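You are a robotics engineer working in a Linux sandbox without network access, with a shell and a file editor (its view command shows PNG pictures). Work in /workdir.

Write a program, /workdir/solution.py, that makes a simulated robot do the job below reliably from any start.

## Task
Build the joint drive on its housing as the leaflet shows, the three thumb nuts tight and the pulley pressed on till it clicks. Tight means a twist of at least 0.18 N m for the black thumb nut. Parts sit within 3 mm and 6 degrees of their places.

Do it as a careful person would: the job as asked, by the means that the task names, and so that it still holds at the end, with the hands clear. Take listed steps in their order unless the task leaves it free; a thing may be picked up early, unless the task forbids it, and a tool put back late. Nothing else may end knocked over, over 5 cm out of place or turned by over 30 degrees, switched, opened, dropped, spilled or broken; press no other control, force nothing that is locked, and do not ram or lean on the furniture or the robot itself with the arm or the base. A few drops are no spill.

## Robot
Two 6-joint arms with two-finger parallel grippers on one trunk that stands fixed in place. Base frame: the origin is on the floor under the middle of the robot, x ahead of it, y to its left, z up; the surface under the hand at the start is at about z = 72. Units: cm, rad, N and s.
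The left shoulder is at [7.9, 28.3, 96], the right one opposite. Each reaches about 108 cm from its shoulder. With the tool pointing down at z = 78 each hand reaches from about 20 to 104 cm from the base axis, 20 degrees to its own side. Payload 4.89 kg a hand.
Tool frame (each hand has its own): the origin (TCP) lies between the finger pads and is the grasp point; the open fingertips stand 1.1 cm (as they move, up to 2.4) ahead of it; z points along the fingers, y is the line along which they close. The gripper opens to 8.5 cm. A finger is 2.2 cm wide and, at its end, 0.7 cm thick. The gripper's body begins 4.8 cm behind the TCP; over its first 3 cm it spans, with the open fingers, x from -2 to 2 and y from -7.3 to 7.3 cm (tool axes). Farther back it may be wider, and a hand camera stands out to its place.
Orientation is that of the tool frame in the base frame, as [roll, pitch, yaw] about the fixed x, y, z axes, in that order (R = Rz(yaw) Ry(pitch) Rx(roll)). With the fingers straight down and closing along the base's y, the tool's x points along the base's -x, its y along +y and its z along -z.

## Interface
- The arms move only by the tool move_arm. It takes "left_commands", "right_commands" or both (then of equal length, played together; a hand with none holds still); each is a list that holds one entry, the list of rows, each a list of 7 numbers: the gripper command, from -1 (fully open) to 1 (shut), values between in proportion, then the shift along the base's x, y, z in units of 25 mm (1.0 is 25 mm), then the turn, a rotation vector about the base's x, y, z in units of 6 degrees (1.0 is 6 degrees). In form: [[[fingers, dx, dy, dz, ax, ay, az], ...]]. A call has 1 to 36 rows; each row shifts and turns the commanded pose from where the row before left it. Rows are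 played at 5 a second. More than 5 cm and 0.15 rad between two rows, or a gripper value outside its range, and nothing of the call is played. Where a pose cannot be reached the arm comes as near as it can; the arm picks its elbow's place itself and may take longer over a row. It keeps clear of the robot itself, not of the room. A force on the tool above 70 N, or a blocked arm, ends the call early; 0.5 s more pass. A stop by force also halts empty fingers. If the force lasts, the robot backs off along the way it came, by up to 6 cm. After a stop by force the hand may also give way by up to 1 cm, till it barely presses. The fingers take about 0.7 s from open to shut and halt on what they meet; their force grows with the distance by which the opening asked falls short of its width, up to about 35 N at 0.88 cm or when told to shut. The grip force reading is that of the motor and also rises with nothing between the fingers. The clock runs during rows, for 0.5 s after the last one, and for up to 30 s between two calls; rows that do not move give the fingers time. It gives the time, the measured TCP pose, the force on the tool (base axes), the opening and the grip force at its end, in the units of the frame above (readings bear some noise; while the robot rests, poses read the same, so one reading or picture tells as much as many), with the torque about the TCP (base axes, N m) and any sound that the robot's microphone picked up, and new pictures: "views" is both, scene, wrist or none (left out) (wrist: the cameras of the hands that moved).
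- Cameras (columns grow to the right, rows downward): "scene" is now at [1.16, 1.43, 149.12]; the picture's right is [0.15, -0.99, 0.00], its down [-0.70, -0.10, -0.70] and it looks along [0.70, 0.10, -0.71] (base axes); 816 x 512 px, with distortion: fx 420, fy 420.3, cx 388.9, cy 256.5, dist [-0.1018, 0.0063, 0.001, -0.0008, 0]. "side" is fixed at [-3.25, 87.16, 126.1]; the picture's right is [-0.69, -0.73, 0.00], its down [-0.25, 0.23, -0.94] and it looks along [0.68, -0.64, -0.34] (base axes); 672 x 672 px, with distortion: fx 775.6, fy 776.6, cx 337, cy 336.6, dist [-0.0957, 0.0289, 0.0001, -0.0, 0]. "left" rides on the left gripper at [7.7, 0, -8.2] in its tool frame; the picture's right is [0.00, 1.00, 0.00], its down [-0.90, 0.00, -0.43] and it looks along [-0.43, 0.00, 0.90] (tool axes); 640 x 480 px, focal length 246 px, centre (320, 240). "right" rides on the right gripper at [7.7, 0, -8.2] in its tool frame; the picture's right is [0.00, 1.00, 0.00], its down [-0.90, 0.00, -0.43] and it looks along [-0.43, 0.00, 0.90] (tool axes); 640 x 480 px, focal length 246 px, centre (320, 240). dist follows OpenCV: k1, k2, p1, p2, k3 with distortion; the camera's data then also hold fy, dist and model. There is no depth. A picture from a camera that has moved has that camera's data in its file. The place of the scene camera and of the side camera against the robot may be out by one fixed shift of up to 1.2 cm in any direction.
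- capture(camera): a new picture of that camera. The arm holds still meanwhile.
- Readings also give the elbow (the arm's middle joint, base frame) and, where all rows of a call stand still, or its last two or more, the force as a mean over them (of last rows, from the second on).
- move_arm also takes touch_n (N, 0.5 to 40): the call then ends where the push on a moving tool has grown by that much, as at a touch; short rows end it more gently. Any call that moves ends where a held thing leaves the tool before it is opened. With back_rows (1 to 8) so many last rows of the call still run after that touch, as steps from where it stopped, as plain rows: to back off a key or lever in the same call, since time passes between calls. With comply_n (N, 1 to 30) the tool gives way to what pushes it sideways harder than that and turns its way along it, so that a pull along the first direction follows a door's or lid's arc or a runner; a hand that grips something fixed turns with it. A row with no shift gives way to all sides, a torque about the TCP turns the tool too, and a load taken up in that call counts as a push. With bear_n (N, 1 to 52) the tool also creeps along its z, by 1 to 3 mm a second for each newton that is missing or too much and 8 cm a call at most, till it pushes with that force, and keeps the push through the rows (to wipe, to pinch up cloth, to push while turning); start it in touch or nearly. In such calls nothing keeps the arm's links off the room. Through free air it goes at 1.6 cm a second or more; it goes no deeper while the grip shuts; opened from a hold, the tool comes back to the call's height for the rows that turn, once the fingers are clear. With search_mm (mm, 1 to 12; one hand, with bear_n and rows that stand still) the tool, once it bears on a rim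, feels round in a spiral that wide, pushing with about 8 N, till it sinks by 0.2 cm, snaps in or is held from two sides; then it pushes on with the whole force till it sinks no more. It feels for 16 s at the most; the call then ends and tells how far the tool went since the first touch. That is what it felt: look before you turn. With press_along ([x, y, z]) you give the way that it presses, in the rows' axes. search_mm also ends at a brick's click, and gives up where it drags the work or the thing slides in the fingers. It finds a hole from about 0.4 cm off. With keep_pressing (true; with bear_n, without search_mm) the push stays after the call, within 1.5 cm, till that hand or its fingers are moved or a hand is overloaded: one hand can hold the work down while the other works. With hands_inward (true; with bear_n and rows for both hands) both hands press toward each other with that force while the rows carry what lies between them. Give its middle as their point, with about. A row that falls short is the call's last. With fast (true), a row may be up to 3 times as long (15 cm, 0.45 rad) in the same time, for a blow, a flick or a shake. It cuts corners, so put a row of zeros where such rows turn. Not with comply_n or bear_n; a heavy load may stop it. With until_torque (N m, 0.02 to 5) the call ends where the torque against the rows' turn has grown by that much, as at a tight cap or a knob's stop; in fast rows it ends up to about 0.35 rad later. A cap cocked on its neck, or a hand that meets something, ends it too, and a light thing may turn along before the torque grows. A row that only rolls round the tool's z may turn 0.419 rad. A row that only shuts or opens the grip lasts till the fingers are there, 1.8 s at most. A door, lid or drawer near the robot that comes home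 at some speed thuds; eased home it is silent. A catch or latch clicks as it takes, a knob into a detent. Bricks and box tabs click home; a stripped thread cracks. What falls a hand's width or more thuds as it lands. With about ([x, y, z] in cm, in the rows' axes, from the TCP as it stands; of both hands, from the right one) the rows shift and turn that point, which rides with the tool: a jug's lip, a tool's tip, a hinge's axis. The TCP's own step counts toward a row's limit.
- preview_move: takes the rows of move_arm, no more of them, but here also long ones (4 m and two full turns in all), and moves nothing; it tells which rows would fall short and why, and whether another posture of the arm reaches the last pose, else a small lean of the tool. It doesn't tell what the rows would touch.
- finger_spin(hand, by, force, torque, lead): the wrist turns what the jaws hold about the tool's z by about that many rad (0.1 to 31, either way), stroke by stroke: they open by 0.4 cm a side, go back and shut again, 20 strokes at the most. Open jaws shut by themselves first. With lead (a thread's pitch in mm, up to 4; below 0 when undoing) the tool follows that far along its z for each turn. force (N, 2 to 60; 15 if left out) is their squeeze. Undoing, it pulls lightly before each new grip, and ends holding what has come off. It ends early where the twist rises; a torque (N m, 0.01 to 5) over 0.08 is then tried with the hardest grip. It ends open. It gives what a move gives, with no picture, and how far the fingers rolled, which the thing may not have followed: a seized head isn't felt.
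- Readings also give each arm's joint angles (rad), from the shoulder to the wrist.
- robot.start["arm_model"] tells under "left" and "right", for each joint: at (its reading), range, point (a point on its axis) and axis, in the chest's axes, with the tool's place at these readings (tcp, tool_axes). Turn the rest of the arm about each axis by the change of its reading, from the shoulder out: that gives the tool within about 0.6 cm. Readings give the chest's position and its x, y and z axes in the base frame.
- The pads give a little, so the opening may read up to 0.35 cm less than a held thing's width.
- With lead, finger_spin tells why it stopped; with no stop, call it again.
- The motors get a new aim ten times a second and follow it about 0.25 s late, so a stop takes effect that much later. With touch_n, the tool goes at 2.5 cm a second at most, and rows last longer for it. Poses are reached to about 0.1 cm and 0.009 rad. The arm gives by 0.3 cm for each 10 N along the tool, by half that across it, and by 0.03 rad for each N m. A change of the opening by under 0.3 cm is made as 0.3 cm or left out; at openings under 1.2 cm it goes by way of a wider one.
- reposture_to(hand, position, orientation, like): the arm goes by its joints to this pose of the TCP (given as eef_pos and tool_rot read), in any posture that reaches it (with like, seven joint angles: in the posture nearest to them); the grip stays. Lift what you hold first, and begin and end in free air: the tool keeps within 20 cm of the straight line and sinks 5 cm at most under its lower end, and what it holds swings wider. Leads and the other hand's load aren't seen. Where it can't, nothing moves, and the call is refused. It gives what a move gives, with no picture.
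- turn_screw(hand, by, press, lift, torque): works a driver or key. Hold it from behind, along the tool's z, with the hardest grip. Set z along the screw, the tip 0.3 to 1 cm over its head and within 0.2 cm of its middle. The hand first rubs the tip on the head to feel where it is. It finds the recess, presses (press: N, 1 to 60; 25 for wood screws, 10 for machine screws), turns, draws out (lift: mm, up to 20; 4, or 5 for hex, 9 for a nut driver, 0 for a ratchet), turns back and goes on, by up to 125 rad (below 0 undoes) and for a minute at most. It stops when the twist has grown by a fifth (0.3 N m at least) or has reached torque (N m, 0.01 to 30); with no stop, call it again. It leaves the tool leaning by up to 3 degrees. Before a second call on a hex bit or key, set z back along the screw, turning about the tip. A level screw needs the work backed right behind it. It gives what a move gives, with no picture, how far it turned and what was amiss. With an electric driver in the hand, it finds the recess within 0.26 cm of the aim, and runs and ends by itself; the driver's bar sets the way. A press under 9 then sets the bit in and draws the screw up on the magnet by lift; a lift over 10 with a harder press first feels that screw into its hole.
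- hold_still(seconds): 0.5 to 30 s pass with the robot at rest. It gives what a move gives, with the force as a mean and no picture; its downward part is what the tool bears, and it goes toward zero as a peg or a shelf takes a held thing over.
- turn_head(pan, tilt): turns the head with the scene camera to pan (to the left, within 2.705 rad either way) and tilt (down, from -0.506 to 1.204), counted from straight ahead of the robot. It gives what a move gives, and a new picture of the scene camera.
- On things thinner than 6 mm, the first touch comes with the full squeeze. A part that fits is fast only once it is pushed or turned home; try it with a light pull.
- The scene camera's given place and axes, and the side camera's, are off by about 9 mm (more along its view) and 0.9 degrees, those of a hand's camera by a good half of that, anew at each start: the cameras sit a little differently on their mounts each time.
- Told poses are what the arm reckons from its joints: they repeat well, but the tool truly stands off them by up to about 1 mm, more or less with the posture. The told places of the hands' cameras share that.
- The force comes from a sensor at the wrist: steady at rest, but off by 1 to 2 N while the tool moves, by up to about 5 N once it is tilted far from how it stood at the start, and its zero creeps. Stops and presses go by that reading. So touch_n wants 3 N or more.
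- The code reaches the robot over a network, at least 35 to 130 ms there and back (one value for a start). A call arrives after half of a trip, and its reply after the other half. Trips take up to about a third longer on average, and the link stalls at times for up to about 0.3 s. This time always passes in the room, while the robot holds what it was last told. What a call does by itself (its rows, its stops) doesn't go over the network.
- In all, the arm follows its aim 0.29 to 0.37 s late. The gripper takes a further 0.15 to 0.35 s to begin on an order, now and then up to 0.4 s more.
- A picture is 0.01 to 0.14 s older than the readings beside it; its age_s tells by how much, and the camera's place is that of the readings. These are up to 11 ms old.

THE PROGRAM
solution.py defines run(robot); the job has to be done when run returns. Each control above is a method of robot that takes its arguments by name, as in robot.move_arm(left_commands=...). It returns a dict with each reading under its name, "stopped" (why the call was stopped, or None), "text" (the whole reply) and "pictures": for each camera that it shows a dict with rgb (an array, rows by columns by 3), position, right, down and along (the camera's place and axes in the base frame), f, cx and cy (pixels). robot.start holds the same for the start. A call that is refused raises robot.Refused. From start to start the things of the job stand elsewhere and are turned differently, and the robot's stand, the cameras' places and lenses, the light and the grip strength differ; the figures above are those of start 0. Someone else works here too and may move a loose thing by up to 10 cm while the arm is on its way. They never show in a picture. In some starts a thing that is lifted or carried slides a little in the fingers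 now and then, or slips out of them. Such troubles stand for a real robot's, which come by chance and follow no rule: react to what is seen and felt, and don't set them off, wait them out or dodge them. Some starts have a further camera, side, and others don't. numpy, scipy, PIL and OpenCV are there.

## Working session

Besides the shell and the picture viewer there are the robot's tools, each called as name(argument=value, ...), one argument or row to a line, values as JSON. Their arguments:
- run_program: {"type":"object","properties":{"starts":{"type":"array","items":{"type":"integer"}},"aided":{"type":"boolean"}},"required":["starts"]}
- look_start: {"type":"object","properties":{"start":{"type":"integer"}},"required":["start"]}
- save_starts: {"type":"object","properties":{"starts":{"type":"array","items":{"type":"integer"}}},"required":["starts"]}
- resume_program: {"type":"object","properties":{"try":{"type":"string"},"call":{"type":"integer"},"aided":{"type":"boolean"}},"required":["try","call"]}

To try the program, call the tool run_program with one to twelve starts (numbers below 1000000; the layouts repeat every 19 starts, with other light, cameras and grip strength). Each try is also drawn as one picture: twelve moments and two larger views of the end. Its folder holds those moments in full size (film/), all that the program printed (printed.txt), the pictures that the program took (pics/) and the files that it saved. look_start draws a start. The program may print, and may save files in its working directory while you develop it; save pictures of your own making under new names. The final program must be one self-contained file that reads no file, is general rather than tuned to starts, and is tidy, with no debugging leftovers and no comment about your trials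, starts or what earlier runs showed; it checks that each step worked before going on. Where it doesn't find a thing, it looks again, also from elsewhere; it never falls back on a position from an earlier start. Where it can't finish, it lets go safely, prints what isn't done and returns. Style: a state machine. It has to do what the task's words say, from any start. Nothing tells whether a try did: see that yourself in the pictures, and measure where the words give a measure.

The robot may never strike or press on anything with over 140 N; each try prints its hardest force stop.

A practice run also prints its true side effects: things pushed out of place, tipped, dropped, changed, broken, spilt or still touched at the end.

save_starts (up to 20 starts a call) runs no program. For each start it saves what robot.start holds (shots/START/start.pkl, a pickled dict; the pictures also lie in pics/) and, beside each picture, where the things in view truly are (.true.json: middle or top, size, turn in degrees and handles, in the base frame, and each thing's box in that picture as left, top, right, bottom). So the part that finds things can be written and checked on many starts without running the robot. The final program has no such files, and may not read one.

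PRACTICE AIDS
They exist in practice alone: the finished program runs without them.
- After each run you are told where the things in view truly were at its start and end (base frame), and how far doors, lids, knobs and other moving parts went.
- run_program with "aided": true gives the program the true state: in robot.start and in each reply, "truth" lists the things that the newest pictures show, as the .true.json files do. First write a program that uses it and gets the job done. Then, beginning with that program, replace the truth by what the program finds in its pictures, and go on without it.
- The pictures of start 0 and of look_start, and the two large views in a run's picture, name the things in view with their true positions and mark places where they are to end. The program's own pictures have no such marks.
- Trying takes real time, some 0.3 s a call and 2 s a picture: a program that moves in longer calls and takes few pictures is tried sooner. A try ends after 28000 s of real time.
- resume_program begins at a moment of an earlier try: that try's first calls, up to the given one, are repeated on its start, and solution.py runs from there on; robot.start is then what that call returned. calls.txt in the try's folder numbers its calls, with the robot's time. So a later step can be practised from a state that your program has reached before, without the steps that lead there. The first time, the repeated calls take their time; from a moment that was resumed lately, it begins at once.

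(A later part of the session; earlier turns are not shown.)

```bash
cd /workdir; cat src/35_bench.py
```

```text
# ---------------------------------------------------------------- finding things on the bench

# Which pixels have a hue, by their lightness, redness and blueness against the wood.
HUES = {
    "wood": lambda light, red, blue: (abs(red) < 0.09) & (blue > -0.25) & (blue < 0.14) & (light > 0.4),
    "dark": lambda light, red, blue: (light < 0.62) & (blue > 0.06) & (blue < 0.6) & (abs(red) < 0.25),
    "white": lambda light, red, blue: (light > 0.72) & (blue > 0.2) & (blue < 0.7) & (abs(red) < 0.25),
    "teal": lambda light, red, blue: (red < -0.45) & (blue < 1.0),
    "blue": lambda light, red, blue: blue > 0.9,
    "orange": lambda light, red, blue: (red > 0.4) & (red < 0.95) & (blue < -0.55),
    "red": lambda light, red, blue: red > 0.95,
    "steel": lambda light, red, blue: (blue > 0.13) & (light > 0.25),
    "brass": lambda light, red, blue: (red < 0.35) & (blue < -0.36),
}

# For each shape: a patch (hue, height, radius) that marks it, the least share of that patch which must have the
# hue, and the least score of its outline.
Looks = namedtuple("Looks", "hue height radius share score")
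LOOKS = {
    "housing": Looks("dark", PLATE, 4.6, 0.55, 0.5),
    "cover": Looks("white", 0.8, 2.6, 0.3, 0.55),
    "disc": Looks("orange", 1.0, 3.3, 0.3, 0.45),
    "flange": Looks("blue", 0.7, 3.2, 0.3, 0.45),
    "pulley": Looks("red", 1.2, 1.7, 0.35, 0.3),
    "nut": Looks("dark", 1.6, 1.1, 0.4, 0.45),
    "cam": Looks("brass", 0.8, 0.9, 0.4, 0.22),
    "bearing": Looks("odd", 0.9, 1.5, 0.45, 0.08),
    "pin": Looks("odd", 2.3, 0.3, 0.4, 0.55),
    "lying pin": Looks("steel", 0.7, 0.5, 0.3, 0.6),
    "lying nut": Looks("dark", 1.4, 0.6, 0.35, 0.45),
    "leaning nut": Looks("dark", 1.2, 0.9, 0.4, 0.5),
    "upturned nut": Looks("brass", 2.0, 0.7, 0.3, 0.45),
}
# Where on the housing a falling pin or nut may come to rest: near a ring of which radius, and at which height.
PERCHES = {"pin": (3.4, PLATE), "nut": (4.4, NUT_SEAT)}
SURE_MARGIN = 0.15
ROUGH_LEVEL = 72.0
CELL = 0.2

Candidate = namedtuple("Candidate", "margin thing")


def hue_map(view, hue, level):
    """How much each pixel has a hue, from 0 to 1; odd pixels are those that the wood's grain doesn't explain."""
    if hue != "odd":
        light, red, blue = cv2.split(view.colours)
        return HUES[hue](light, red / (light + 0.15), blue / (light + 0.15)).astype(np.float32)
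    scale = view.focal / (view.eye[2] - level)
    wood, logs = hue_map(view, "wood", level), np.log(view.balanced + 0.1)
    around = cv2.GaussianBlur(np.dstack([logs * wood[..., None], wood]), (0, 0), 1.2 * scale)
    rest = cv2.GaussianBlur(logs, (0, 0), 0.15 * scale) - around[..., :3] / (around[..., 3:] + 1e-3)
    grain = rest[cv2.erode(wood, np.ones((9, 9))) > 0][::7]
    if len(grain) < 100:
        return np.ones_like(wood)
    for _ in range(3):
        whiten = inv(np.linalg.cholesky(np.cov(grain.T) + 1e-6 * np.eye(3))).T
        grain = grain[np.linalg.norm(grain @ whiten, axis=1) < 3.5]
    return np.clip((np.linalg.norm(rest @ whiten, axis=2) - 4) / 5, 0, 1).astype(np.float32)


class Chart:
    """Views of a stretch of the bench, laid over each other on a grid. What is known gets masked out of them."""

    def __init__(self, views, level, low, high):
        self.views, self.level, self.hue_maps = views, level, {}
        self.cells = np.stack(np.meshgrid(*(np.arange(a, b, CELL) for a, b in zip(low, high)), indexing="ij"), -1)
        self.masks = [np.ones(view.colours.shape[:2], np.float32) for view in views]
        for view, mask in zip(views, self.masks):
            for box in finger_boxes(view.opening) + [[-0.1], [0.1]]:
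                self.blot(mask, view.project(apply(view.tool, list(itertools.product(*box.T)))))

    @staticmethod
    def blot(mask, pixels):
        cv2.fillConvexPoly(mask, cv2.convexHull(np.clip(pixels, -9000, 9000).round().astype(np.int32)), 0)

    def hide(self, thing, margin=0.35):
        rims = thing.shape.rims
        middles = rims.mean(1, keepdims=True)
        rims = apply(thing.pose, rims + margin * unit((rims - middles) * [1, 1, 0]))
        for view, mask in zip(self.views, self.masks):
            for pixels in view.project(rims):
                self.blot(mask, pixels)

    def hide_hue(self, hue):
        """Masks out what has a hue, and what that encloses."""
        for view, mask in zip(self.views, self.masks):
            patches = ndimage.binary_opening(hue_map(view, hue, self.level), iterations=2)
            mask[ndimage.binary_dilation(ndimage.binary_fill_holes(patches), iterations=4)] = 0

    def layers(self, hue, height):
        """For each view, the hue at a height over each cell, and how much the view counts there."""
        if hue not in self.hue_maps:
            self.hue_maps[hue] = [hue_map(view, hue, self.level) for view in self.views]
        points = np.dstack([self.cells, np.full(self.cells.shape[:2], self.level + height)])
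        values, weights = [], []
        for view, mask, image in zip(self.views, self.masks, self.hue_maps[hue]):
            pixels = view.project(points)
            values.append(pick_out(image, pixels))
            weights.append(pick_out(mask, pixels) * (1e3 / ((points - view.eye) ** 2).sum(-1)))
        return np.array(values), np.array(weights)

    def mean(self, hue, height, doubt=1e-6):
        """The hue over all views; doubt lowers it where few views count."""
        values, weights = self.layers(hue, height)
        return (values * weights).sum(0) / (weights.sum(0) + doubt)

    def spots(self, looks, allowed):
        """The places where a patch has a kind's hue, the likeliest first. An odd patch must also stand alone."""
        hue = self.mean(looks.hue, looks.height, 0.3)
        patch = round_patch(looks.radius)
        shares = cv2.filter2D(hue, -1, patch / patch.sum())
        if looks.hue == "odd":
            ring = round_patch(looks.radius + 1.4) - np.pad(round_patch(looks.radius + 0.8), 3)
            shares -= cv2.filter2D(hue, -1, ring / ring.sum())
        ranks = cv2.GaussianBlur(shares, (0, 0), 0.2 / CELL) * (shares > looks.share) * allowed
        while ranks.max() > 0:
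            spot = self.cells[np.unravel_index(ranks.argmax(), ranks.shape)]
            ranks[np.linalg.norm(self.cells - spot, axis=-1) < 1.5 * looks.radius + 1] = 0
            yield spot

    def showing(self, point):
        """The views that show a point, the nearest first."""
        views = [view for view, mask in zip(self.views, self.masks)
                 if pick_out(mask, view.project(point)[None, None]) > 0.5]
        return sorted(views, key=lambda view: np.linalg.norm(view.eye - point))


def band_score(views, pose, others):
    """How much of a lying pin's length is steel grey, less how much of what surrounds it is."""
    along = apply(pose, np.linspace((-0.9, 0, 0.7), (0.9, 0, 0.7), 12))
    around = apply(pose, np.c_[polar(1, turns(24)) * (1.8, 0.9), np.full(24, 0.7)])
    greys, shares = [hue_map(view, "steel", 0) for view in views], []
    for points in (along, around):
        seen = np.concatenate([pick_out(grey, view.project(points)[None])[0, view.shows(points, others)]
                               for view, grey in zip(views, greys)])
        shares.append(seen.sum() / (len(seen) + 1))
    return shares[0] - 2 * shares[1]


def fit_askew(views, shape, pose, others):
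    """Fits a wide part that may rest on another with its edge, and gives the upright pose nearest to that."""
    fit = refine(views, shape, pose, (1, 1, 0.4, 0.12, 0.12, 0.3), others, spans=(5, 4, 3, 2, 1.5))
    x, y, _ = apply(fit.pose, (0, 0, shape.height / 2))
    return Fit(upright(x, y, max(fit.pose[2, 3], pose[2, 3]), yaw_of(fit.pose)), fit.score)


def identify(thing, views, others, least_score=None):
    """Fits a part near its supposed place, however it is turned; as one that has fallen over, if that fits better."""
    candidates = []
    for shape in sorted(shapes_of(thing.shape.kind), key=lambda shape: shape is not thing.shape):
        pose = sweep(views[0], shape, thing.pose, 0.5 + 0.25 * shape.radius, others, shape.symmetry)
        fit = refine(views, shape, pose, (1, 1, 0, 0, 0, 0.3), others, spans=(3, 2, 1.5))
        if LOOKS[shape.name].hue == "steel":
            fit = Fit(fit.pose, band_score(views, fit.pose, others))
        elif shape.radius > 3 and 0.2 < fit.score < 0.6:
            fit = fit_askew(views, shape, fit.pose, others)
        DEBUG.append((("top " if least_score else "") + shape.name, thing.pose[:2, 3], *fit))
        candidates.append(Candidate(fit.score - (least_score or LOOKS[shape.name].score), Thing(shape, fit.pose)))
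        if candidates[-1].margin > SURE_MARGIN:
            break
    return max(candidates, key=lambda candidate: candidate.margin)


def round_patch(radius):
    return cv2.getStructuringElement(cv2.MORPH_ELLIPSE, (2 * int(radius / CELL + 0.6) + 1,) * 2)


def largest_region(mask, deep, wide):
    """The largest piece of a mask once its holes are filled and all that is smaller than a rectangle is gone."""
    rectangle = np.ones((round(deep / CELL) | 1, round(wide / CELL) | 1))
    filled = ndimage.binary_fill_holes(mask).astype(np.uint8)
    labels, _ = ndimage.label(cv2.morphologyEx(filled, cv2.MORPH_OPEN, rectangle))
    return labels == 1 + np.bincount(labels.ravel(), minlength=2)[1:].argmax()


def fixture(level, cells, radius, tops):
    """A thing that is no part of the drive, as columns on cells of the bench."""
    columns = np.column_stack(np.broadcast_arrays(*cells.T, radius, 0.0, tops))
    return Thing(Shape("fixture", [], columns), upright(0, 0, level))


class Bench:
    """What stands on the bench, as far as pictures have shown it."""

    def __init__(self):
        self.level = ROUGH_LEVEL
        self.outline = None
        self.leaflet = None
        self.rack = None
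        self.housing = None
        self.built = []
        self.loose = []
        self.blocked = []
        self.ruled_out = []

    def mounted(self):
        return [Thing(shape, self.housing @ seat) for shape, seat in self.built]

    def things(self, without=None):
        things = [thing for thing in (self.leaflet, self.rack) if thing] + self.blocked + self.loose + self.mounted()
        if self.housing is not None:
            things.append(Thing(SHAPES["housing"], self.housing))
        return [thing for thing in things if without is None or thing.pose is not without.pose]

    def replace(self, old, new):
        """Notes that a thing now stands elsewhere, or, without a new one, that it's no longer loose."""
        if new is not None and new.shape.kind == "housing":
            self.housing = new.pose
        else:
            self.loose = [thing for thing in self.loose if thing is not old] + ([new] if new else [])

    def missing(self, kind):
        """How many things of a kind haven't been found."""
        return COUNTS.get(kind, 1) - sum(thing.shape.kind == kind for thing in self.things())

    def open_places(self, kind):
        """The places on the housing that still wait for a part of a kind."""
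        taken = [seat[:2, 3] for shape, seat in self.built if shape.kind == kind]
        return [place for place in PLACES[kind] if all(np.linalg.norm(place[:2] - spot) > 1 for spot in taken)]

    def inset(self, points):
        """How far points lie inside the bench's outline."""
        return -(np.asarray(points) @ self.outline[:, :2].T + self.outline[:, 2]).max(-1)

    def room(self, points, without=None):
        """How far points of the bench's top lie from the nearest thing."""
        columns = columns_of(self.things(without))
        distances = np.linalg.norm(np.asarray(points)[..., None, :] - columns[:, :2], axis=-1)
        return (distances - columns[:, 2]).min(-1, initial=99)

    def map_fixtures(self, chart):
        """Finds the bench's outline, the leaflet, which leans back from its foot, and the flat pin rack."""
        wood = chart.mean("wood", 0)
        self.outline = ConvexHull(chart.cells[largest_region(wood - chart.mean("odd", 0) > 0.6, 3, 3)]).equations
        on_bench = self.inset(chart.cells) > 0
        paper = largest_region((wood < 0.15) & (chart.layers("wood", 0)[1].sum(0) > 0) & on_bench, 3, 18)
        rack = largest_region((chart.mean("teal", 1.0) > 0.5) & on_bench & ~paper, 3, 3)
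        self.leaflet = self.rack = None
        if paper.any():
            rows = np.flatnonzero(paper.any(0))
            x, y = chart.cells[paper.argmax(0)[rows], rows].T
            front = x < np.median(x) + 4
            slope, offset, *_ = theilslopes(x[front], y[front])
            back, across = (grid.ravel() for grid in np.meshgrid(
                np.arange(1.0, 13, 1.5), np.linspace(y[front].min(), y[front].max(), 30)))
            self.leaflet = fixture(self.level, np.c_[offset + slope * across + back, across], 1.2, 2.3 * back + 1)
        if rack.any():
            corners = cv2.boxPoints(cv2.minAreaRect(chart.cells[rack].astype(np.float32)))
            inner = corners + 0.7 * unit(corners.mean(0) - corners)
            cells = np.linspace(np.linspace(inner[0], inner[1], 9), np.linspace(inner[3], inner[2], 9), 9)
            self.rack = fixture(self.level, cells.reshape(-1, 2), 0.7, 1.1)

    def chart(self, views):
        chart = Chart(views, self.level, (40, -64), (120, 64))
        self.map_fixtures(chart)
        return chart

    def spot_housing(self, views):
        """Finds the housing roughly, in views from cameras that aren't calibrated yet."""
        chart = self.chart(views)
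        for spot in chart.spots(LOOKS["housing"], self.inset(chart.cells) > 4):
            for view in chart.showing(np.r_[spot, self.level + PLATE])[:2]:
                fit = fit_uncalibrated(view, upright(*spot, self.level), True)
                if fit.score > LOOKS["housing"].score:
                    return upright(*fit.pose[:2, 3], self.level, yaw_of(fit.pose))
        return None

    def follow_housing(self, views, extra=()):
        """Fits the housing near its last known pose, and farther off if it isn't there. Tells whether it was found."""
        holes = [k for k, hole in enumerate(PLACES["pin"]) if any(hole is place for place in self.open_places("pin"))]
        shape = make_housing(holes, covered=not self.open_places("cover"))

        def fit_at(pose):
            for spans in ((5, 3), (2, 1.5)):
                others = [Thing(part, pose @ seat) for part, seat in self.built if part.kind != "cover"] + list(extra)
                pose, score = refine(views, shape, pose, (1, 1, 0.05, 0, 0, 0.2), others, spans)
            return Fit(pose, score)

        known, fits = upright(*self.housing[:2, 3], self.level, yaw_of(self.housing)), []
        for reach in (0, 2, 12):
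            fit = fit_at(sweep(views[0], shape, turned_by(known, -TAU / 6), reach, extra, TAU / 3) if reach else known)
            if reach and not self.built:
                fit = max((fit_at(turned_by(fit.pose, yaw)) for yaw in turns(3)), key=lambda fit: fit.score)
            DEBUG.append(("housing", reach, fit.pose, fit.score))
            fits.append(fit)
            if fit.score > 0.55:
                self.housing = fit.pose
                return True
        if fits[0].score > max(0.42, max(fit.score for fit in fits) - 0.03):
            self.housing = fits[0].pose
            return True
        return False

    def recognise(self, views):
        """Finds all that stands on the bench anew, from views that cover it."""
        chart = self.chart(views)
        earlier, self.loose, self.blocked = self.loose, [], []
        if self.housing is not None and not self.follow_housing(chart.showing(self.housing[:3, 3] + [0, 0, PLATE])[:3]):
            self.housing = self.housing if self.built else None
        chart.hide_hue("teal")
        for thing in self.things(self.rack):
            chart.hide(thing, 1.3 if thing is self.leaflet else 0.35)
        for kind in dict.fromkeys(SHAPES[name].kind for name in LOOKS):
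            found = sorted(self.candidates(chart, kind), key=lambda candidate: -candidate.margin)
            for _, thing in itertools.chain(found, self.faint_candidates(chart, kind, earlier)):
                free = self.room(thing.pose[:2, 3], self.rack) > 0.9 * min(LOOKS[thing.shape.name].radius, 1.5)
                if free and self.missing(kind):
                    self.replace(None, thing)
                    chart.hide(thing)

    def candidates(self, chart, kind):
        """What is found of a kind at the free spots that have one of its hues."""
        sure = []
        for shape in shapes_of(kind) if self.missing(kind) else ():
            looks = LOOKS[shape.name]
            least_room = 0.8 * min(looks.radius, 1.5) + 0.5 * (looks.hue == "odd")
            for spot in itertools.islice(chart.spots(looks, self.inset(chart.cells) > 1), 30):
                views = chart.showing(np.r_[spot, self.level + looks.height])[:3]
                if (len(views) < 2 or self.room(spot, self.rack) < least_room
                        or any(np.linalg.norm(spot - other) < shape.radius for other in sure)):
                    continue
                candidate = identify(Thing(shape, upright(*spot, self.level)), views, self.things())
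                if candidate.margin < 0 or self.is_ruled_out(candidate.thing):
                    continue
                yield candidate
                if candidate.margin > SURE_MARGIN:
                    sure.append(candidate.thing.pose[:2, 3])
                if len(sure) >= self.missing(kind):
                    return

    def faint_candidates(self, chart, kind, earlier):
        """Things of a kind that show only faintly now, but at a place where they were seen before."""
        for thing in earlier:
            looks = LOOKS[thing.shape.name]
            views = chart.showing(thing.pose[:3, 3] + [0, 0, looks.height])[:3]
            if thing.shape.kind == kind and self.missing(kind) and views and not self.is_ruled_out(thing):
                candidate = identify(thing, views, self.things())
                if candidate.margin > -0.35 * looks.score:
                    yield candidate

    def find_fallen(self, views, kind):
        """Finds a part that has fallen onto the housing, into a seat or not."""
        fits, share = (self.plain_fits, 0.7) if kind in PERCHES else (self.coloured_fits, 1.0)
        candidates = [Candidate(score - max(share * LOOKS[shape.name].score, 0.3), Thing(shape, pose))
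                      for shape in (PINS_ON_PLATE if kind == "pin" else [SHAPES[kind]])
                      for pose, score in fits(views, shape)]
        best = max(candidates, key=lambda candidate: candidate.margin, default=None)
        DEBUG.append(("fallen " + best.thing.shape.name, [tilt_of(best.thing.pose)], inv(self.housing) @ best.thing.pose, best.margin) if best else ("fallen", [0], np.eye(4), -1))
        return best.thing if best and best.margin > 0 else None

    def coloured_fits(self, views, shape):
        """Fits of a part that nothing else resembles, anywhere on the housing, level or askew."""
        others, seat = self.things(), PLACES[shape.kind][0]
        guesses = [self.housing @ upright(*seat)]
        for height, view in zip(np.arange(PLATE, seat[2] + 2.5, 0.4), itertools.cycle(views)):
            middle = self.housing @ upright(0, 0, height)
            guesses.append(sweep(view, shape, middle, max(2.5, 6 - shape.radius), others, shape.symmetry))
        for guess, askew in itertools.product(guesses, (0, 0.2)):
            pose, score = refine(views, shape, guess, (1, 1, 1, askew, askew, 0.3), others, spans=(7, 5, 4, 3, 2, 1.5))
            if pose[2, 3] > self.level + min(seat[2], SHOULDER) - 0.3:
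                yield Fit(pose, score - 0.4 * askew)

    def plain_fits(self, views, shape):
        """Fits of a pin or nut in a free seat or on the face that would catch it, clear of what is there already."""
        others, (ring, height) = self.things(), PERCHES[shape.kind]
        columns = columns_of(others)
        guesses = [self.housing @ upright(*place) for place in self.open_places(shape.kind) if not shape.righted]
        for spot, view in zip(polar(ring, turns(24)), itertools.cycle(views)):
            guesses.append(sweep(view, shape, self.housing @ upright(*spot, height), 1.6, others, shape.symmetry))
        for guess in guesses:
            fit = refine(views, shape, guess, (1, 1, 0.03, 0, 0, 0.3), others, spans=(3, 2, 1.5))
            tall = columns[columns[:, 4] > fit.pose[2, 3] + 0.9]
            if (np.linalg.norm(tall[:, :2] - fit.pose[:2, 3], axis=1) > tall[:, 2] + 0.3).all():
                yield fit

    def seat_of(self, thing):
        """The seat, if any, in which a part sits."""
        pose = inv(self.housing) @ thing.pose
        for place in self.open_places(thing.shape.kind):
            if not thing.shape.righted and np.linalg.norm(pose[:3, 3] - place) < 0.25 and tilt_of(pose) < 0.06:
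                return upright(*place)
        return None

    def is_ruled_out(self, thing):
        return any(apart(thing, other) < 1 for other in self.ruled_out)

    def still_there(self, view, thing):
        """Whether a view leaves no doubt that a thing stands where it did."""
        others = self.things(thing)
        if view.shows(apply(thing.pose, thing.shape.rims.reshape(-1, 3)), others).mean() < 0.9:
            return True
        fit = refine([view], thing.shape, thing.pose, (0.3, 0.3, 0, 0, 0, 0.1), others, spans=(4, 2, 1.5))
        DEBUG.append(("still " + thing.shape.name, thing.pose[:2, 3], fit.pose, fit.score))
        return fit.score > 0.2
```

```bash
cd /workdir; cat src/20_shapes.py; cat src/30_vision.py
```

```text
# ---------------------------------------------------------------- the parts

PLATE = 5.5
PIN_RING = 4.0
POST_RING = 5.7
SHOULDER = 7.8
STUD_TOP = 9.2
THROW = 0.3
PEG_RING = 2.3
PIN_ANGLES = turns(7)
POST_ANGLES = TAU / 4 + turns(3)
PEG_ANGLES = TAU / 12 + turns(6)

# The parts in the leaflet's order, and the places of their feet on the housing. A nut's is where its thread starts.
PLACES = {
    "cam": [np.array([THROW, 0, PLATE])],
    "bearing": [np.array([THROW, 0, PLATE])],
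    "pin": [np.r_[hole, 4.7] for hole in polar(PIN_RING, PIN_ANGLES)],
    "disc": [np.array([THROW, 0, PLATE])],
    "flange": [np.array([0, 0, 6.5])],
    "cover": [np.array([0, 0, SHOULDER])],
    "nut": [np.r_[stud, 9.0] for stud in polar(POST_RING, POST_ANGLES)],
    "pulley": [np.array([0, 0, 9.5])],
}
COUNTS = {kind: len(places) for kind, places in PLACES.items()}
NUT_SEAT, NUT_PITCH = 8.35, 0.1

# How a part's colour differs from what lies beside it, as (lighter, redder, bluer). ANY leaves that open.
ANY = (0, 0, 0)
DARK, LIGHT = (-0.6, 0, 0), (1.0, 0, 0)
ORANGE, RED, BLUE = (0, 0.6, -0.5), (0, 1.0, -0.1), (0, -0.2, 0.6)
BRASS, STEEL = (0.3, 0, -1.0), (0, -0.5, 1.5)


class Wall:
    """An upright wall round a closed outline. Without height it is a mark or a hole's rim on a flat face."""

    def __init__(self, outline, low, high, tint, hollow=False, axis=None):
        ahead = unit(np.roll(outline, -1, 0) - np.roll(outline, 1, 0))
        self.outline, self.low, self.high, self.tint, self.axis = outline, low, high, tint, axis
        self.outward = ahead[:, ::-1] * ([-1, 1] if hollow else [1, -1])

    def samples(self, eye):
        """Points of the wall's silhouette, with the way along it and the way out of the part."""
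        facing = ((eye[:2] - self.outline) * self.outward).sum(1) > 0
        lower, upper = facing == (eye[2] > self.low), facing == (eye[2] < self.high)
        chosen = np.r_[np.flatnonzero(lower), np.flatnonzero(upper)]
        points = np.c_[self.outline[chosen], np.repeat([self.low, self.high], [lower.sum(), upper.sum()])]
        outward = np.c_[self.outward[chosen], np.zeros(len(points))]
        along = np.cross(outward, [0, 0, 1])
        if self.axis is not None and self.high - self.low > 0.7:
            centre, radius = self.axis
            offset = eye[:2] - centre
            distance = np.linalg.norm(offset)
            if distance > 3 * radius:
                heights = np.arange(self.low + 0.15, self.high - 0.1, 0.2)
                angles = math.atan2(offset[1], offset[0]) + np.array([-1, 1]) * math.acos(radius / distance)
                flank = np.repeat(polar(1, angles), len(heights), 0)
                points = np.r_[points, np.c_[centre + radius * flank, np.tile(heights, 2)]]
                outward = np.r_[outward, np.c_[flank, np.zeros(len(flank))]]
                along = np.r_[along, np.tile([0, 0, 1], (len(flank), 1))]
        return points, along, outward


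def round_wall(centre, radius, low, high, tint, hollow=False):
    outline = np.asarray(centre) + polar(radius, turns(int(14 + 20 * radius)))
    return Wall(outline, low, high, tint, hollow, None if hollow else (np.asarray(centre), radius))


def rim(centre, radius, height, tint):
    return round_wall(centre, radius, height, height, tint, hollow=True)


class Shape:
    """A kind of thing: the walls that pictures show of it, and columns (x, y, r, low, high) that fill it.

    A part that has fallen over is a shape of its own. Tipped back, it becomes the righted shape, whose possible poses
    in its own frame are its stands.
    """

    def __init__(self, name, walls, columns, symmetry=TAU, righted=None, stand=None):
        self.name, self.walls, self.columns, self.symmetry = name, walls, np.array(columns, float), symmetry
        self.kind, self.righted = righted.kind if righted else name, righted
        self.stands = [upright(0, 0, 0, yaw) @ stand for yaw in turns(round(TAU / symmetry))] if righted else []
        self.radius = (np.hypot(*self.columns[:, :2].T) + self.columns[:, 2]).max()
        self.height = self.columns[:, 4].max()
        x, y, radius, low, high = self.columns.T[:, :, None, None]
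        ring = polar(1, turns(12)).T
        self.rims = np.stack(np.broadcast_arrays(x + radius * ring[0], y + radius * ring[1],
                                                 np.concatenate([low, high], 1)), -1).reshape(-1, 24, 3)

    def edges(self, eye):
        """The edges seen from a point in the shape's frame: points, along, outward and tint of each sample."""
        parts = [wall.samples(eye) for wall in self.walls]
        points, along, outward = (np.concatenate(field) for field in zip(*parts))
        counts = [len(part[0]) for part in parts]
        tints = np.repeat([wall.tint for wall in self.walls], counts, 0)
        flat = np.repeat([wall.low == wall.high for wall in self.walls], counts)
        lifted = points + np.where(flat[:, None], 0.05 * unit(eye - points), 0.1 * outward)
        hidden = hits_columns(self.columns, eye, lifted, 0, 1)
        hidden |= ~flat & hits_columns(self.columns, eye, lifted, 1, 9)
        return points[~hidden], along[~hidden], outward[~hidden], tints[~hidden]


class Toppled(Shape):
    """A part that rests tipped about its y, with the point at a height on its axis over the origin."""

    def __init__(self, name, part, tilt, height, righted, symmetry=TAU):
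        self.part, self.inner = part, frame(turn=(0, tilt, 0)) @ frame((0, 0, -height))
        self.inner[2, 3] -= apply(self.inner, part.rims)[..., 2].min()
        columns = [(*face.mean(0)[:2], 0.85 * rims[:, 1].max(), rims[:, 2].min(), rims[:, 2].max())
                   for rims in apply(self.inner, part.rims) for face in np.split(rims, 2)]
        stand = self.inner @ inv(righted.inner) if isinstance(righted, Toppled) else self.inner
        super().__init__(name, [], columns, symmetry, righted, stand)

    def edges(self, eye):
        points, along, outward, tints = self.part.edges(apply(inv(self.inner), eye))
        turn = self.inner[:3, :3].T
        return apply(self.inner, points), along @ turn, outward @ turn, tints


def make_housing(open_holes, covered=False):
    posts = polar(POST_RING, POST_ANGLES)
    stack = [(0.76, 0.04, 3.5), (0.87, 3.5, PLATE), (0.675, PLATE, SHOULDER)]
    walls = [round_wall((0, 0), 5.085, 4.3, PLATE, DARK)]
    walls += [round_wall(post, *piece, DARK) for post in posts for piece in stack]
    walls += [rim(polar(PIN_RING, PIN_ANGLES[k]), 0.5, PLATE, LIGHT) for k in open_holes]
    columns = [(0, 0, 5.1, 4.3, PLATE), (0, 0, 2.8, 0.6, 4.3), (0, 0, 0.35, PLATE, PLATE + 1.7)]
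    columns += [(*post, *piece) for post in posts for piece in stack + [(0.3, SHOULDER, STUD_TOP)]]
    if covered:
        cover = make_cover(SHOULDER)
        walls, columns = walls + cover.walls, columns + list(cover.columns)
    return Shape("housing", walls, columns)


def make_cam():
    keyhole = polar(0.41, turns(28))
    keyhole[:, 0] = np.minimum(keyhole[:, 0], 0.29) - THROW
    walls = [round_wall((0, 0), 0.96, 0.08, 0.95, BRASS), Wall(keyhole, 0.95, 0.95, LIGHT, hollow=True)]
    return Shape("cam", walls, [(0, 0, 0.96, 0, 0.95)])


def make_bearing():
    walls = [round_wall((0, 0), 1.4, 1.0, 1.0, RED), rim((0, 0), 1.2, 1.0, RED)]
    return Shape("bearing", walls, [(0, 0, 1.6, 0, 1.0)], 0)


def make_pin(tint):
    return Shape("pin", [round_wall((0, 0), 0.39, 2.4, 2.4, tint)], [(0, 0, 0.5, 0, 2.2), (0, 0, 0.39, 2.2, 2.4)], 0)


def make_lying_pin(pin, tint, half_width):
    """The pin's flanks mirror what it lies on, so what shows of it is a band along its top."""
    corners = np.array([(1, -1), (1, 1), (-1, 1), (-1, -1)]) * (1.1, half_width)
    band = np.concatenate([np.linspace(a, b, count, endpoint=False)
                           for a, b, count in zip(corners, np.roll(corners, -1, 0), (4, 12, 4, 12))])
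    return Shape("lying pin", [Wall(band, 0.7, 0.7, tint)], [(x, 0, 0.5, 0, 0.7) for x in (-0.7, 0, 0.7)],
                 TAU / 2, pin, frame((-1.2, 0, 0.5), (0, TAU / 4, 0)))


def make_disc():
    angles = turns(120)
    outline = polar(3.48 - 0.29 * np.cos(6 * angles) - 0.035 * np.cos(12 * angles), angles)
    columns = [(0, 0, 3.1, 0, 1.0)] + [(*lobe, 1.1, 0, 1.0) for lobe in polar(2.6, PEG_ANGLES)]
    columns += [(*peg, 0.4, 1.0, 2.2) for peg in polar(PEG_RING, PEG_ANGLES)]
    return Shape("disc", [Wall(outline, 0, 1.0, ORANGE), rim((0, 0), 1.62, 1.0, ANY)], columns, TAU / 6)


def make_flange():
    walls = [round_wall((0, 0), 3.4, 0, 0.7, BLUE)]
    walls += [rim(hole, 0.73, 0.7, BLUE) for hole in polar(PEG_RING, PEG_ANGLES)]
    return Shape("flange", walls, [(0, 0, 3.4, 0, 0.7), (0, 0, 1.2, 0.7, 3.0), (0, 0, 0.6, 3.0, 4.2)], TAU / 6)


def make_cover(foot=0.0):
    flank = np.linspace((2.12, -1.1), (POST_RING, -0.89), 16, endpoint=False)
    end = (POST_RING, 0) + polar(0.89, np.linspace(-TAU / 4, TAU / 4, 13))
    arm = np.r_[flank, end, flank[::-1] * (1, -1), polar(2.39, np.radians(np.linspace(36, 84, 9)))]
    outline = np.concatenate([arm @ upright(0, 0, 0, angle)[:2, :2].T for angle in POST_ANGLES])
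    face, boss = foot + 0.6, foot + 1.76
    walls = [Wall(outline, foot, face, ANY), rim((0, 0), 1.23, boss, ANY)]
    walls += [rim(hole, 0.34, face, LIGHT) for hole in polar(POST_RING, POST_ANGLES)]
    columns = [(0, 0, 2.35, foot, face), (0, 0, 1.9, face, boss)]
    columns += [(*polar(out, angle), 0.87, foot, face)
                for angle in POST_ANGLES for out in np.linspace(2.7, POST_RING, 5)]
    return Shape("cover", walls, columns, TAU / 3)


def make_nut():
    angles = turns(64)
    walls = [Wall(polar(1.21 + 0.073 * np.cos(8 * angles), angles), 0.95, 2.0, DARK), rim((0, 0), 0.34, 2.0, LIGHT)]
    return Shape("nut", walls, [(0, 0, 1.19, 0.95, 2.0), (0, 0, 0.7, 0, 0.95)], TAU / 8)


def make_toppled_nuts(nut):
    angles = turns(64)
    knob = Wall(polar(1.21 - 0.073 * np.cos(8 * angles), angles), 0.95, 2.0, DARK, axis=(np.zeros(2), 1.22))
    neck = [round_wall((0, 0), 0.72, 0.05, 0.95, BRASS), round_wall((0, 0), 0.7, 0, 0, BRASS)]
    part = Shape("nut", [knob, *neck], nut.columns)
    lying = Toppled("lying nut", part, TAU / 4, 1.45, nut)
    leaning = Toppled("leaning nut", part, 1.07, 1.45, nut)
    return lying, leaning, Toppled("upturned nut", part, TAU / 2, 0, lying, TAU / 8)


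def make_pulley():
    walls = [round_wall((0, 0), 1.79, 0.07, 1.59, RED), rim((0, 0), 0.62, 1.59, RED)]
    return Shape("pulley", walls, [(0, 0, 1.79, 0, 1.59)], 0)


SHAPES = {shape.name: shape for shape in (
    make_housing(range(7)), make_cam(), make_bearing(), make_pin(ANY), make_disc(), make_flange(), make_cover(),
    make_nut(), make_pulley())}
SHAPES.update({shape.name: shape for shape in (
    make_lying_pin(SHAPES["pin"], STEEL, 0.28), *make_toppled_nuts(SHAPES["nut"]))})
PINS_ON_PLATE = make_pin(LIGHT), make_lying_pin(SHAPES["pin"], LIGHT, 0.38)


def shapes_of(kind):
    return [shape for shape in SHAPES.values() if shape.kind == kind]


# ---------------------------------------------------------------- fitting shapes to pictures

OPPONENT = np.array([[1 / 3, 1, -0.5], [1 / 3, -1, -0.5], [1 / 3, 0, 1]], np.float32)
ANY_SCALE = np.array([0.6, 2.0, 1.3], np.float32)

Thing = namedtuple("Thing", "shape pose")
Fit = namedtuple("Fit", "pose score")


def apart(one, other):
    return np.linalg.norm(one.pose[:2, 3] - other.pose[:2, 3])


def columns_of(things):
    """The columns of upright things, in the base frame."""
    return np.concatenate([np.zeros((0, 5))] + [
        np.c_[apply(pose, shape.columns[:, :3] * [1, 1, 0])[:, :2], shape.columns[:, 2:] + [0, pose[2, 3], pose[2, 3]]]
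        for shape, pose in things])


def unhidden(tool, opening, eye, points, columns):
    """Which points neither the fingers nor columns hide from a hand camera."""
    if len(points) == 0:
        return np.zeros(0, bool)
    corners = np.vstack([points, eye])[:, :2]
    reach = columns[:, 2:3] + 0.1
    near = ((columns[:, :2] + reach > corners.min(0)) & (columns[:, :2] - reach < corners.max(0))).all(1)
    to_tool = inv(tool)
    return ~(hits_boxes(finger_boxes(opening), apply(to_tool, eye), apply(to_tool, points))
             | hits_columns(columns[near], eye, points, 0, 0.985, 0.1))


def camera_pose(picture):
    axes = np.c_[picture["right"], picture["down"], picture["along"]]
    return frame(picture["position"], Rotation.from_matrix(axes).as_rotvec())


def wood_colour(rgb):
    """The colour of the bench's wood: whatever the camera's cast, it is the warmest of the wide, light surfaces."""
    pixels = rgb[::4, ::4].reshape(-1, 3) + 0.1
    light = pixels.sum(1)
    warmth = (pixels[:, 0] - pixels[:, 2]) / light
    plain = (light > 0.5 * np.percentile(light, 85)) & (warmth < 0.33)
    return np.median(pixels[plain & (warmth > np.percentile(warmth[plain], 80) - 0.06)], 0)


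def pick_out(image, pixels):
    """An image's values at pixels, which come as rows of (column, row) pairs."""
    return cv2.remap(image, pixels.astype(np.float32), None, cv2.INTER_LINEAR)


class View:
    """A hand camera's picture, balanced on the bench's wood, with the poses of the tool and of the camera."""

    def __init__(self, picture, mount, opening, correction):
        rgb = picture["rgb"].astype(np.float32)
        self.balanced = cv2.GaussianBlur(rgb, (0, 0), 0.6) / wood_colour(rgb)
        self.colours = self.balanced @ OPPONENT
        self.focal, self.centre = picture["f"], np.array([picture["cx"], picture["cy"]])
        self.told = camera_pose(picture)
        self.tool = self.told @ inv(mount)
        self.opening = opening
        self.correct(correction)

    def correct(self, correction):
        self.camera = self.told @ correction
        self.eye = self.camera[:3, 3]

    def project(self, points):
        local = (points - self.eye) @ self.camera[:3, :3]
        return self.centre + self.focal * local[..., :2] / np.maximum(local[..., 2:], 0.1)

    def shows(self, points, others=()):
        """Which points are in the picture and hidden neither by the fingers nor by other things."""
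        pixels = self.project(points)
        inside = ((pixels > 4) & (pixels < np.array(self.colours.shape[1::-1]) - 5)).all(1)
        return inside & unhidden(self.tool, self.opening, self.eye, points, columns_of(others))

    def edges(self, shape, pose, others=()):
        """A shape's visible edge samples: points in its own frame, their pixels, outward normals and tints."""
        points, along, outward, tints = shape.edges(apply(inv(pose), self.eye))
        seen = self.shows(apply(pose, points), others)
        points, along, outward, tints = points[seen], along[seen], outward[seen], tints[seen]
        pixels, ahead, out = (self.project(apply(pose, points + 0.02 * way)) for way in (0, along, outward))
        normals = unit(ahead - pixels)[:, ::-1] * [1, -1]
        return points, pixels, normals * np.sign((normals * (out - pixels)).sum(1))[:, None], tints

    def match(self, shape, pose, others, span):
        """Finds each edge sample in the picture within span pixels: points, found pixels, normals, weights."""
        points, pixels, normals, tints = self.edges(shape, pose, others)
        if len(points) == 0:
            return points, pixels, normals, np.zeros(0)
        steps = np.arange(-span - 1.5, span + 1.51, 0.25)
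        profile = pick_out(self.colours, pixels[:, None] + steps[:, None] * normals[:, None])
        fall = contrast(-4 * ndimage.gaussian_filter1d(profile, 2.0, axis=1, order=1), tints)
        best = 6 + (fall * np.exp(-0.5 * (steps / span) ** 2))[:, 6:-6].argmax(1)
        rows = np.arange(len(points))
        for _ in range(3):
            before, peak, after = (fall[rows, best + k] for k in (-1, 0, 1))
            best += np.sign(after - before).astype(int) * (np.maximum(after, before) > peak)
        before, peak, after = (fall[rows, best + k] for k in (-1, 0, 1))
        between = np.clip(0.5 * (before - after) / np.minimum(before - 2 * peak + after, -1e-9), -0.5, 0.5)
        found = pixels + (steps[best] + 0.25 * between)[:, None] * normals
        return points, found, normals, np.clip((peak / (profile[rows, best, 0] + 0.3) - 0.012) / 0.04, 0, 1)


def contrast(difference, tints):
    """How well colour differences (inside less outside; samples by places by 3) agree with the samples' tints."""
    tinted = (difference * tints[:, None]).sum(-1)
    return np.where(tints.any(1)[:, None], tinted, np.linalg.norm(difference * ANY_SCALE, axis=-1))


def refine(views, shape, pose, spread, others=(), spans=(5, 3, 2, 1.5)):
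    """Fits a shape to the edges in views; spread is how far it may differ in shift and in turn (base axes)."""
    spread = np.array(spread, float) * [1, 1, 1, 1, 1, bool(shape.symmetry) or tilt_of(pose) > 1]
    free = np.flatnonzero(spread)
    change = np.zeros(6)

    def errors(by):
        trial = stepped(pose, by)
        return np.concatenate([((view.project(apply(trial, points)) - found) * normals).sum(1)
                               for view, (points, found, normals, _) in zip(views, matches)])

    for span in spans:
        matches = [view.match(shape, stepped(pose, change), others, span) for view in views]
        strength = np.concatenate([match[3] for match in matches])
        if len(strength) < 8:
            return Fit(pose, 0.0)
        for _ in range(5):
            error = errors(change)
            slope = np.stack([(errors(change + 1e-4 * np.eye(6)[k]) - error) / 1e-4 for k in free], 1)
            weight = strength / (1 + (error / (0.3 * span)) ** 2)
            prior = 1 / spread[free] ** 2
            change[free] -= np.linalg.solve(slope.T @ (weight[:, None] * slope) + np.diag(prior),
                                            slope.T @ (weight * error) + prior * change[free])
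    return Fit(stepped(pose, change), float(np.mean(strength * (np.abs(errors(change)) < 0.9))))


def sweep(view, shape, pose, reach, others=(), period=0.0):
    """The pose within reach of a guess, turned by up to a period, where a shape's edges show the most contrast."""
    step = max(1.6 * np.linalg.norm(pose[:3, 3] - view.eye) / view.focal, reach / 30)
    count = int(np.clip(period * shape.radius / (3 * step), 4, 60)) if period else 1
    best, best_pose = -np.inf, pose
    grid = np.arange(-round(reach / step), round(reach / step) + 1) * step
    shifts = np.stack([*np.meshgrid(grid, grid), np.zeros((len(grid),) * 2)], -1).reshape(-1, 3)
    for yaw in np.arange(count) * period / count:
        turned = turned_by(pose, yaw)
        points, _, normals, tints = view.edges(shape, turned, others)
        if len(points) < 8:
            continue
        keep = np.linspace(0, len(points) - 1, min(len(points), 120)).astype(int)
        pixels = view.project(apply(turned, points[keep])[:, None] + shifts)
        inside, outside = (pick_out(view.colours, pixels + side * normals[keep, None]) for side in (-1.5, 1.5))
        agreement = np.tanh(contrast(inside - outside, tints[keep]) / (inside[..., 0] + 0.3) / 0.15).mean(0)
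        if agreement.max() > best:
            best, best_pose = agreement.max(), frame(shifts[agreement.argmax()]) @ turned
    return best_pose


def fit_uncalibrated(view, pose, any_yaw):
    """Fits the housing near a pose, allowing for a camera's unknown offset. Its posts and holes repeat in turns."""
    shape = SHAPES["housing"]
    spread = (2, 2, 1, 0.02, 0.02, 0.3)
    fits = [refine([view], shape, sweep(view, shape, pose, 2.5), spread)]
    if any_yaw:
        rough = refine([view], shape, sweep(view, shape, pose, 2.5, period=TAU), spread).pose
        fits += [refine([view], shape, turned_by(rough, yaw), spread, spans=(3, 1.5)) for yaw in turns(21)]
    return max(fits, key=lambda fit: fit.score)


def calibrate(views, poses):
    """The camera's offset on its mount and the housing's pose, from views and the housing's fit in each."""
    housing = SHAPES["housing"]
    matches = [view.match(housing, pose, (), 1.5) for view, pose in zip(views, poses)]

    def errors(values):
        pose, correction = upright(*values[6:]), frame(values[:3], values[3:6])
        result = [values[:3] / 1.5, values[3:6] / 0.03]
        for view, (points, found, normals, strength) in zip(views, matches):
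            view.correct(correction)
            result.append(((view.project(apply(pose, points)) - found) * normals).sum(1) * strength)
        return np.concatenate(result)

    best = least_squares(errors, np.r_[np.zeros(6), poses[0][:3, 3], yaw_of(poses[0])], loss="soft_l1", f_scale=0.3).x
    return frame(best[:3], best[3:6]), upright(*best[6:]), float(np.median(np.abs(errors(best))))
```

```bash
cd /workdir; cat src/60_job.py | head -290
```

```text
# ---------------------------------------------------------------- the job

SURVEY_SPOTS = ((66, 33), (66, 11), (86, 11), (86, 33))
SURVEY_SHIFTS = ((0, 0, 0), (-5, 5, -3), (-1, -6, -3), (-3, 9, 2))
VIEW_TURNS = (-1, 0, 1)
SEARCH_TURNS = (-1.6, 0, 1.6)
CALIBRATION_TURNS = ((0, 0, 1), (1.3, 0, 1), (-1.3, 0, 1), (0, 0.7, 2))
TRIAL_TWISTS = {"disc": (4, -4), "flange": (4, -4), "cover": (1.5, -1.5)}
SEATED_WITHIN = {"nut": 0.15, "pulley": 0.45}
OVER_PARTS = 4.5
FLAT = TAU / 8
FREE_SPIN = 5.2 * TAU
SNUG, TIGHT, TIGHT_ENOUGH = 0.1, 0.3, 0.23
MOST_SETBACKS, MOST_STATES = 8, 70


class Job:
    """The assembly as a state machine. Each state is a method that returns the next state."""

    def __init__(self, robot):
        self.robot = robot
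        self.arms = [Arm(robot, "left"), Arm(robot, "right")]
        self.bench = Bench()
        self.planner = Planner(self.bench, self.arms)
        self.arm = None
        self.views = []
        self.calibrated = False
        self.surveys = 0
        self.survey_is_fresh = False
        self.drive_searched = True
        self.setbacks = 0
        self.states = 0
        self.doubted_neighbours = False
        self.thing = None
        self.plan = None
        self.grip = None
        self.load = None
        self.seat = None
        self.misses = 0
        self.tightened = 0

    def run(self):
        state = self.survey
        while state:
            self.states += 1
            if self.setbacks > MOST_SETBACKS or self.states > MOST_STATES:
                state = self.give_up
            try:
                state = state()
            except (self.robot.Refused, ValueError, IndexError, QhullError) as error:
                for arm in self.arms:
                    arm.aim = arm.pose
                state = None if state == self.give_up else self.setback(f"{state.__name__}: {error}", self.recover)

    def setback(self, reason, state):
        """Notes what went wrong, and goes on with a state."""
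        print(f"setback: {reason}")
        self.setbacks += 1
        return state

    def advance(self, news):
        """Notes that a step is done, and goes on to the next."""
        print(news)
        self.setbacks = self.states = 0
        self.survey_is_fresh = self.doubted_neighbours = False
        self.bench.ruled_out.clear()
        return self.choose

    def steps_left(self):
        """The kinds of the parts still to mount, in the leaflet's order."""
        return [kind for kind, count in COUNTS.items() for _ in range(count)][len(self.bench.built):]

    def plan_transfer(self, preferred):
        self.plan = self.planner.transfer(self.thing, self.thing.shape.name == self.steps_left()[0], preferred)
        return self.plan

    # ------------------------------------------------------------ moves

    def travel(self, arm, goal, opening=None, floor=5.5):
        """Takes a hand, with what it holds, over the things on the bench to a stance. Tells whether it got there."""
        balls = [gripper_balls(arm.opening), gripper_balls(opening or arm.opening)]
        holding = self.load and arm is self.arm
        if holding:
            balls.append(load_balls(*self.load))
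        columns = columns_of(self.bench.things(self.thing if holding else None))
        route = self.planner.route(arm, goal, np.concatenate(balls), columns, floor)
        if arm.move(*route, opening=opening, step=4.7, rest=1) == "out of reach":
            arm.move(goal, rest=1)
        return np.linalg.norm(arm.pose[:3, 3] - goal[:3]) < 0.5

    def park(self, arm):
        if np.linalg.norm(arm.stance[:3] - arm.parking[:3]) > 1:
            self.travel(arm, arm.parking, floor=13)

    def use(self, arm):
        """Makes an arm the working one and gets the other out of its way."""
        for other in self.arms:
            if other is not arm:
                self.park(other)
        self.arm = arm

    def let_go(self, arm, rise):
        arm.set_fingers(max(arm.opening, 0.5) + RELEASE)
        arm.move(raised(arm.stance, rise), step=1.2, rest=1)
        self.load = None

    def loaded(self):
        """Whether what was picked up is still between the fingers."""
        return self.load is not None and self.arm.opening > 0.25

    def holds(self):
        """Whether the fingers stand as wide as the chosen grip."""
        return abs(self.arm.opening - self.grip.width + 0.1) < 0.4

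    def measure_hold(self, view, rough):
        """The held part's pose in the hand by a view, starting from a rough pose in the base frame."""
        fit = refine([view], self.thing.shape, rough, (0.3, 0.3, 0.02, 0, 0, 0.15), spans=(4, 2, 1.5))
        DEBUG.append(("held " + self.thing.shape.name, (inv(view.tool) @ rough)[:3, 3], inv(view.tool) @ fit.pose, fit.score))
        return Fit(inv(view.tool) @ fit.pose, fit.score)

    def lower(self, stance, start, force):
        """Feels down to a stance from some height above it. Tells how far above it the hand has come to rest."""
        self.arm.move(raised(stance, start), step=1.5, rest=1)
        self.arm.move(raised(stance, -0.45), step=0.2, touch_n=force)
        return self.arm.pose[2, 3] - stance[2]

    def stroke(self, yaw):
        """Screws the held nut down till the tool has a yaw. Tells whether the twist rose before that."""
        start = self.arm.unwound(self.arm.stance)
        angles = np.linspace(0, start[3] - yaw, 1 + math.ceil((start[3] - yaw) / 0.39))[1:]
        poses = [tool_frame(start - [0, 0, NUT_PITCH * angle / TAU, angle, 0]) for angle in angles]
        return bool(poses) and bool(self.arm.play(poses, {"until_torque": SNUG}))

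    def regrip(self, spot, most_yaw):
        """Opens round a nut, goes to a spot, turns back by as many of its flats as a yaw allows and shuts again."""
        arm = self.arm
        arm.set_fingers(GRIPS["nut"].width + 1)
        yaw = arm.unwound(arm.stance)[3]
        back = FLAT * max(0, math.floor((most_yaw - yaw) / FLAT + 0.02))
        yaws = np.linspace(yaw, yaw + back, 1 + math.ceil(back / 0.4))
        arm.play([tool_frame(np.r_[spot, angle, 0]) for angle in yaws], {})
        arm.set_fingers(0)

    def wind_up(self, idle):
        """Turns a snug nut on by small steps till it is tight or pries the fingers open. Gives the twist it bore."""
        arm, width, twist = self.arm, self.arm.opening, 0.0
        for _ in range(10):
            arm.move(arm.stance - [0, 0, 0, 0.11, 0], rest=2, until_torque=2 * TIGHT)
            twist = max(twist, arm.read("ft_torque")[2] - idle)
            if twist > TIGHT or abs(arm.opening - width) > 0.1:
                break
        return twist

    # ------------------------------------------------------------ states: finding things

    def survey(self):
        """Looks over the whole bench with both hand cameras, from other places each time."""
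        dx, dy, dz = SURVEY_SHIFTS[self.surveys % len(SURVEY_SHIFTS)]
        self.surveys += 1
        self.views = []
        for arm in sorted(self.arms, key=lambda arm: arm is not self.arm):
            if self.arm:
                self.use(arm)
            for x, y in SURVEY_SPOTS:
                stance = np.array([x + dx, arm.side * (y + dy), self.bench.level + 26 + dz, 0, 0])
                self.travel(arm, stance, WIDE_OPEN, 13)
                self.views.append((arm, arm.look()))
            self.arm = arm
        return self.recognise if self.calibrated else self.calibrate

    def calibrate(self):
        """Learns how each camera sits on its mount, and the bench's height, from views of the housing."""
        bench = self.bench
        bench.housing = bench.spot_housing([view for _, view in self.views])
        if bench.housing is None:
            return self.setback("the housing wasn't found", self.survey)
        levels = []
        for arm in sorted(self.arms, key=lambda arm: arm is not self.arm):
            self.use(arm)
            out = bench.housing[:2, 3] - arm.base[:2]
            middle = arm.base[:2] + out * min(1, 89 / np.linalg.norm(out))
            heading = arm.posture(np.r_[middle, bench.level + 14, 0, 0])[0]
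            views, fits = [], []
            for turn, lean, back in CALIBRATION_TURNS:
                stance = np.r_[middle - polar(back, heading + turn), bench.level + 14, heading + turn, lean]
                self.travel(arm, stance, WIDE_OPEN, 10)
                views.append(arm.look())
                fits.append(fit_uncalibrated(views[-1], fits[0].pose if fits else bench.housing, not fits))
            arm.correction, pose, error = calibrate(views, [fit.pose for fit in fits])
            DEBUG.append(("calibration", np.array([fit.score for fit in fits]), pose, error))
            if min(fit.score for fit in fits) < 0.4 or error > 0.4:
                arm.correction = np.eye(4)
                return self.setback("the views of the housing don't agree", self.survey)
            bench.housing = pose
            levels.append(pose[2, 3])
        bench.level = np.mean(levels)
        self.calibrated = True
        return self.recognise

    def recognise(self):
        for arm, view in self.views:
            view.correct(arm.correction)
        self.bench.recognise([view for _, view in self.views])
        self.survey_is_fresh, self.drive_searched = True, self.seat is None
        missing = [kind for kind in ("housing", *COUNTS) if self.bench.missing(kind)]
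        if missing and (missing[0] == "housing" or self.setbacks < 2):
            return self.setback(f"not found: {', '.join(missing)}", self.survey)
        return self.choose

    def choose(self):
        """Picks the next step, and the part and the arm for it. Setting a thing down needs a fresh survey."""
        bench, steps = self.bench, self.steps_left()
        if "nut" not in steps and self.tightened < COUNTS["nut"]:
            return self.tighten
        if not steps:
            return self.finish
        if bench.missing(steps[0]) and not self.drive_searched:
            return self.search_drive
        if not bench.built and not self.planner.workable(bench.housing[:2, 3]):
            things = [Thing(SHAPES["housing"], bench.housing)]
        else:
            things = [thing for thing in bench.loose if thing.shape.kind == steps[0]]
        hand = self.arm.stance[:2] if self.arm else bench.housing[:2, 3]
        side = self.arm.side if self.arm else 0
        things.sort(key=lambda thing: np.linalg.norm(thing.pose[:2, 3] - hand) - side * thing.pose[1, 3])
        if steps[0] == "nut":
            # Each mounted nut makes it harder to get at what stands beside the drive.
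            things.sort(key=lambda thing: np.linalg.norm(thing.pose[:2, 3] - bench.housing[:2, 3]))
        in_the_way = [other for thing in things for other in sorted(bench.loose, key=lambda other: apart(thing, other))
                      if 0 < apart(thing, other) < thing.shape.radius + other.shape.radius + 3]
        for thing in things + in_the_way:
            self.thing = thing
            if self.plan_transfer(self.arm):
                return self.look if self.plan.direct or self.survey_is_fresh else self.survey
        bench.ruled_out.clear()
        return self.setback(f"no {steps[0]} was found that can be taken", self.survey)

    def search_drive(self):
        """Looks at the drive from three sides for a part that may have fallen onto it."""
        bench, kind = self.bench, self.steps_left()[0]
        self.drive_searched = True
        views = [self.overview(turn, 0) for turn in SEARCH_TURNS]
        bench.follow_housing(views)
        thing = bench.find_fallen(views, kind)
        if not thing:
            return self.choose
        seat = bench.seat_of(thing)
        if seat is not None and kind not in SEATED_WITHIN:
            bench.built.append((thing.shape, seat))
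            return self.advance(f"{kind} mounted: it fell into its seat")
        self.thing = thing
        bench.replace(None, thing)
        self.plan = self.planner.transfer(self.thing, False, self.arm)
        if not self.plan:
            return self.setback(f"the {kind} on the drive can't be taken", self.choose)
        self.use(self.plan.arm)
        return self.pick

    def look(self):
        """Looks at the chosen thing from near, and at what stands round it."""
        bench, arm, name = self.bench, self.plan.arm, self.thing.shape.name
        self.use(arm)
        viewpoint = self.planner.viewpoint(arm, self.thing, VIEW_TURNS[self.surveys % len(VIEW_TURNS)])
        if not viewpoint or not self.travel(arm, viewpoint.stance, WIDE_OPEN):
            return self.setback(f"no view of the {name}", self.survey)
        view = arm.look()
        standing = upright(*self.thing.pose[:2, 3], bench.level, yaw_of(self.thing.pose))
        margin, seen = identify(Thing(self.thing.shape, standing), [view], bench.things(self.thing), 0.45)
        if margin < 0:
            bench.ruled_out.append(self.thing)
            return self.setback(f"the {name} isn't where it was", self.survey)
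        bench.replace(self.thing, seen)
        self.thing = seen
        near = [thing for thing in bench.loose if 0 < apart(thing, seen) < 16]
        if not self.doubted_neighbours and not all(bench.still_there(view, thing) for thing in near):
            self.doubted_neighbours = True
            return self.setback(f"something near the {name} has moved", self.survey)
        if not self.plan_transfer(arm):
            return self.setback(f"the {name} can't be taken", self.survey)
        return self.pick if self.plan.arm is arm else self.look

    # ------------------------------------------------------------ states: moving parts

    def pick(self):
        arm, grasp, shape = self.arm, self.plan.grasp, self.thing.shape
        self.grip = grasp.grip
        above = shape.height - self.grip.height + 1.2
        if not self.travel(arm, raised(grasp.stance, above), grasp.opening):
```

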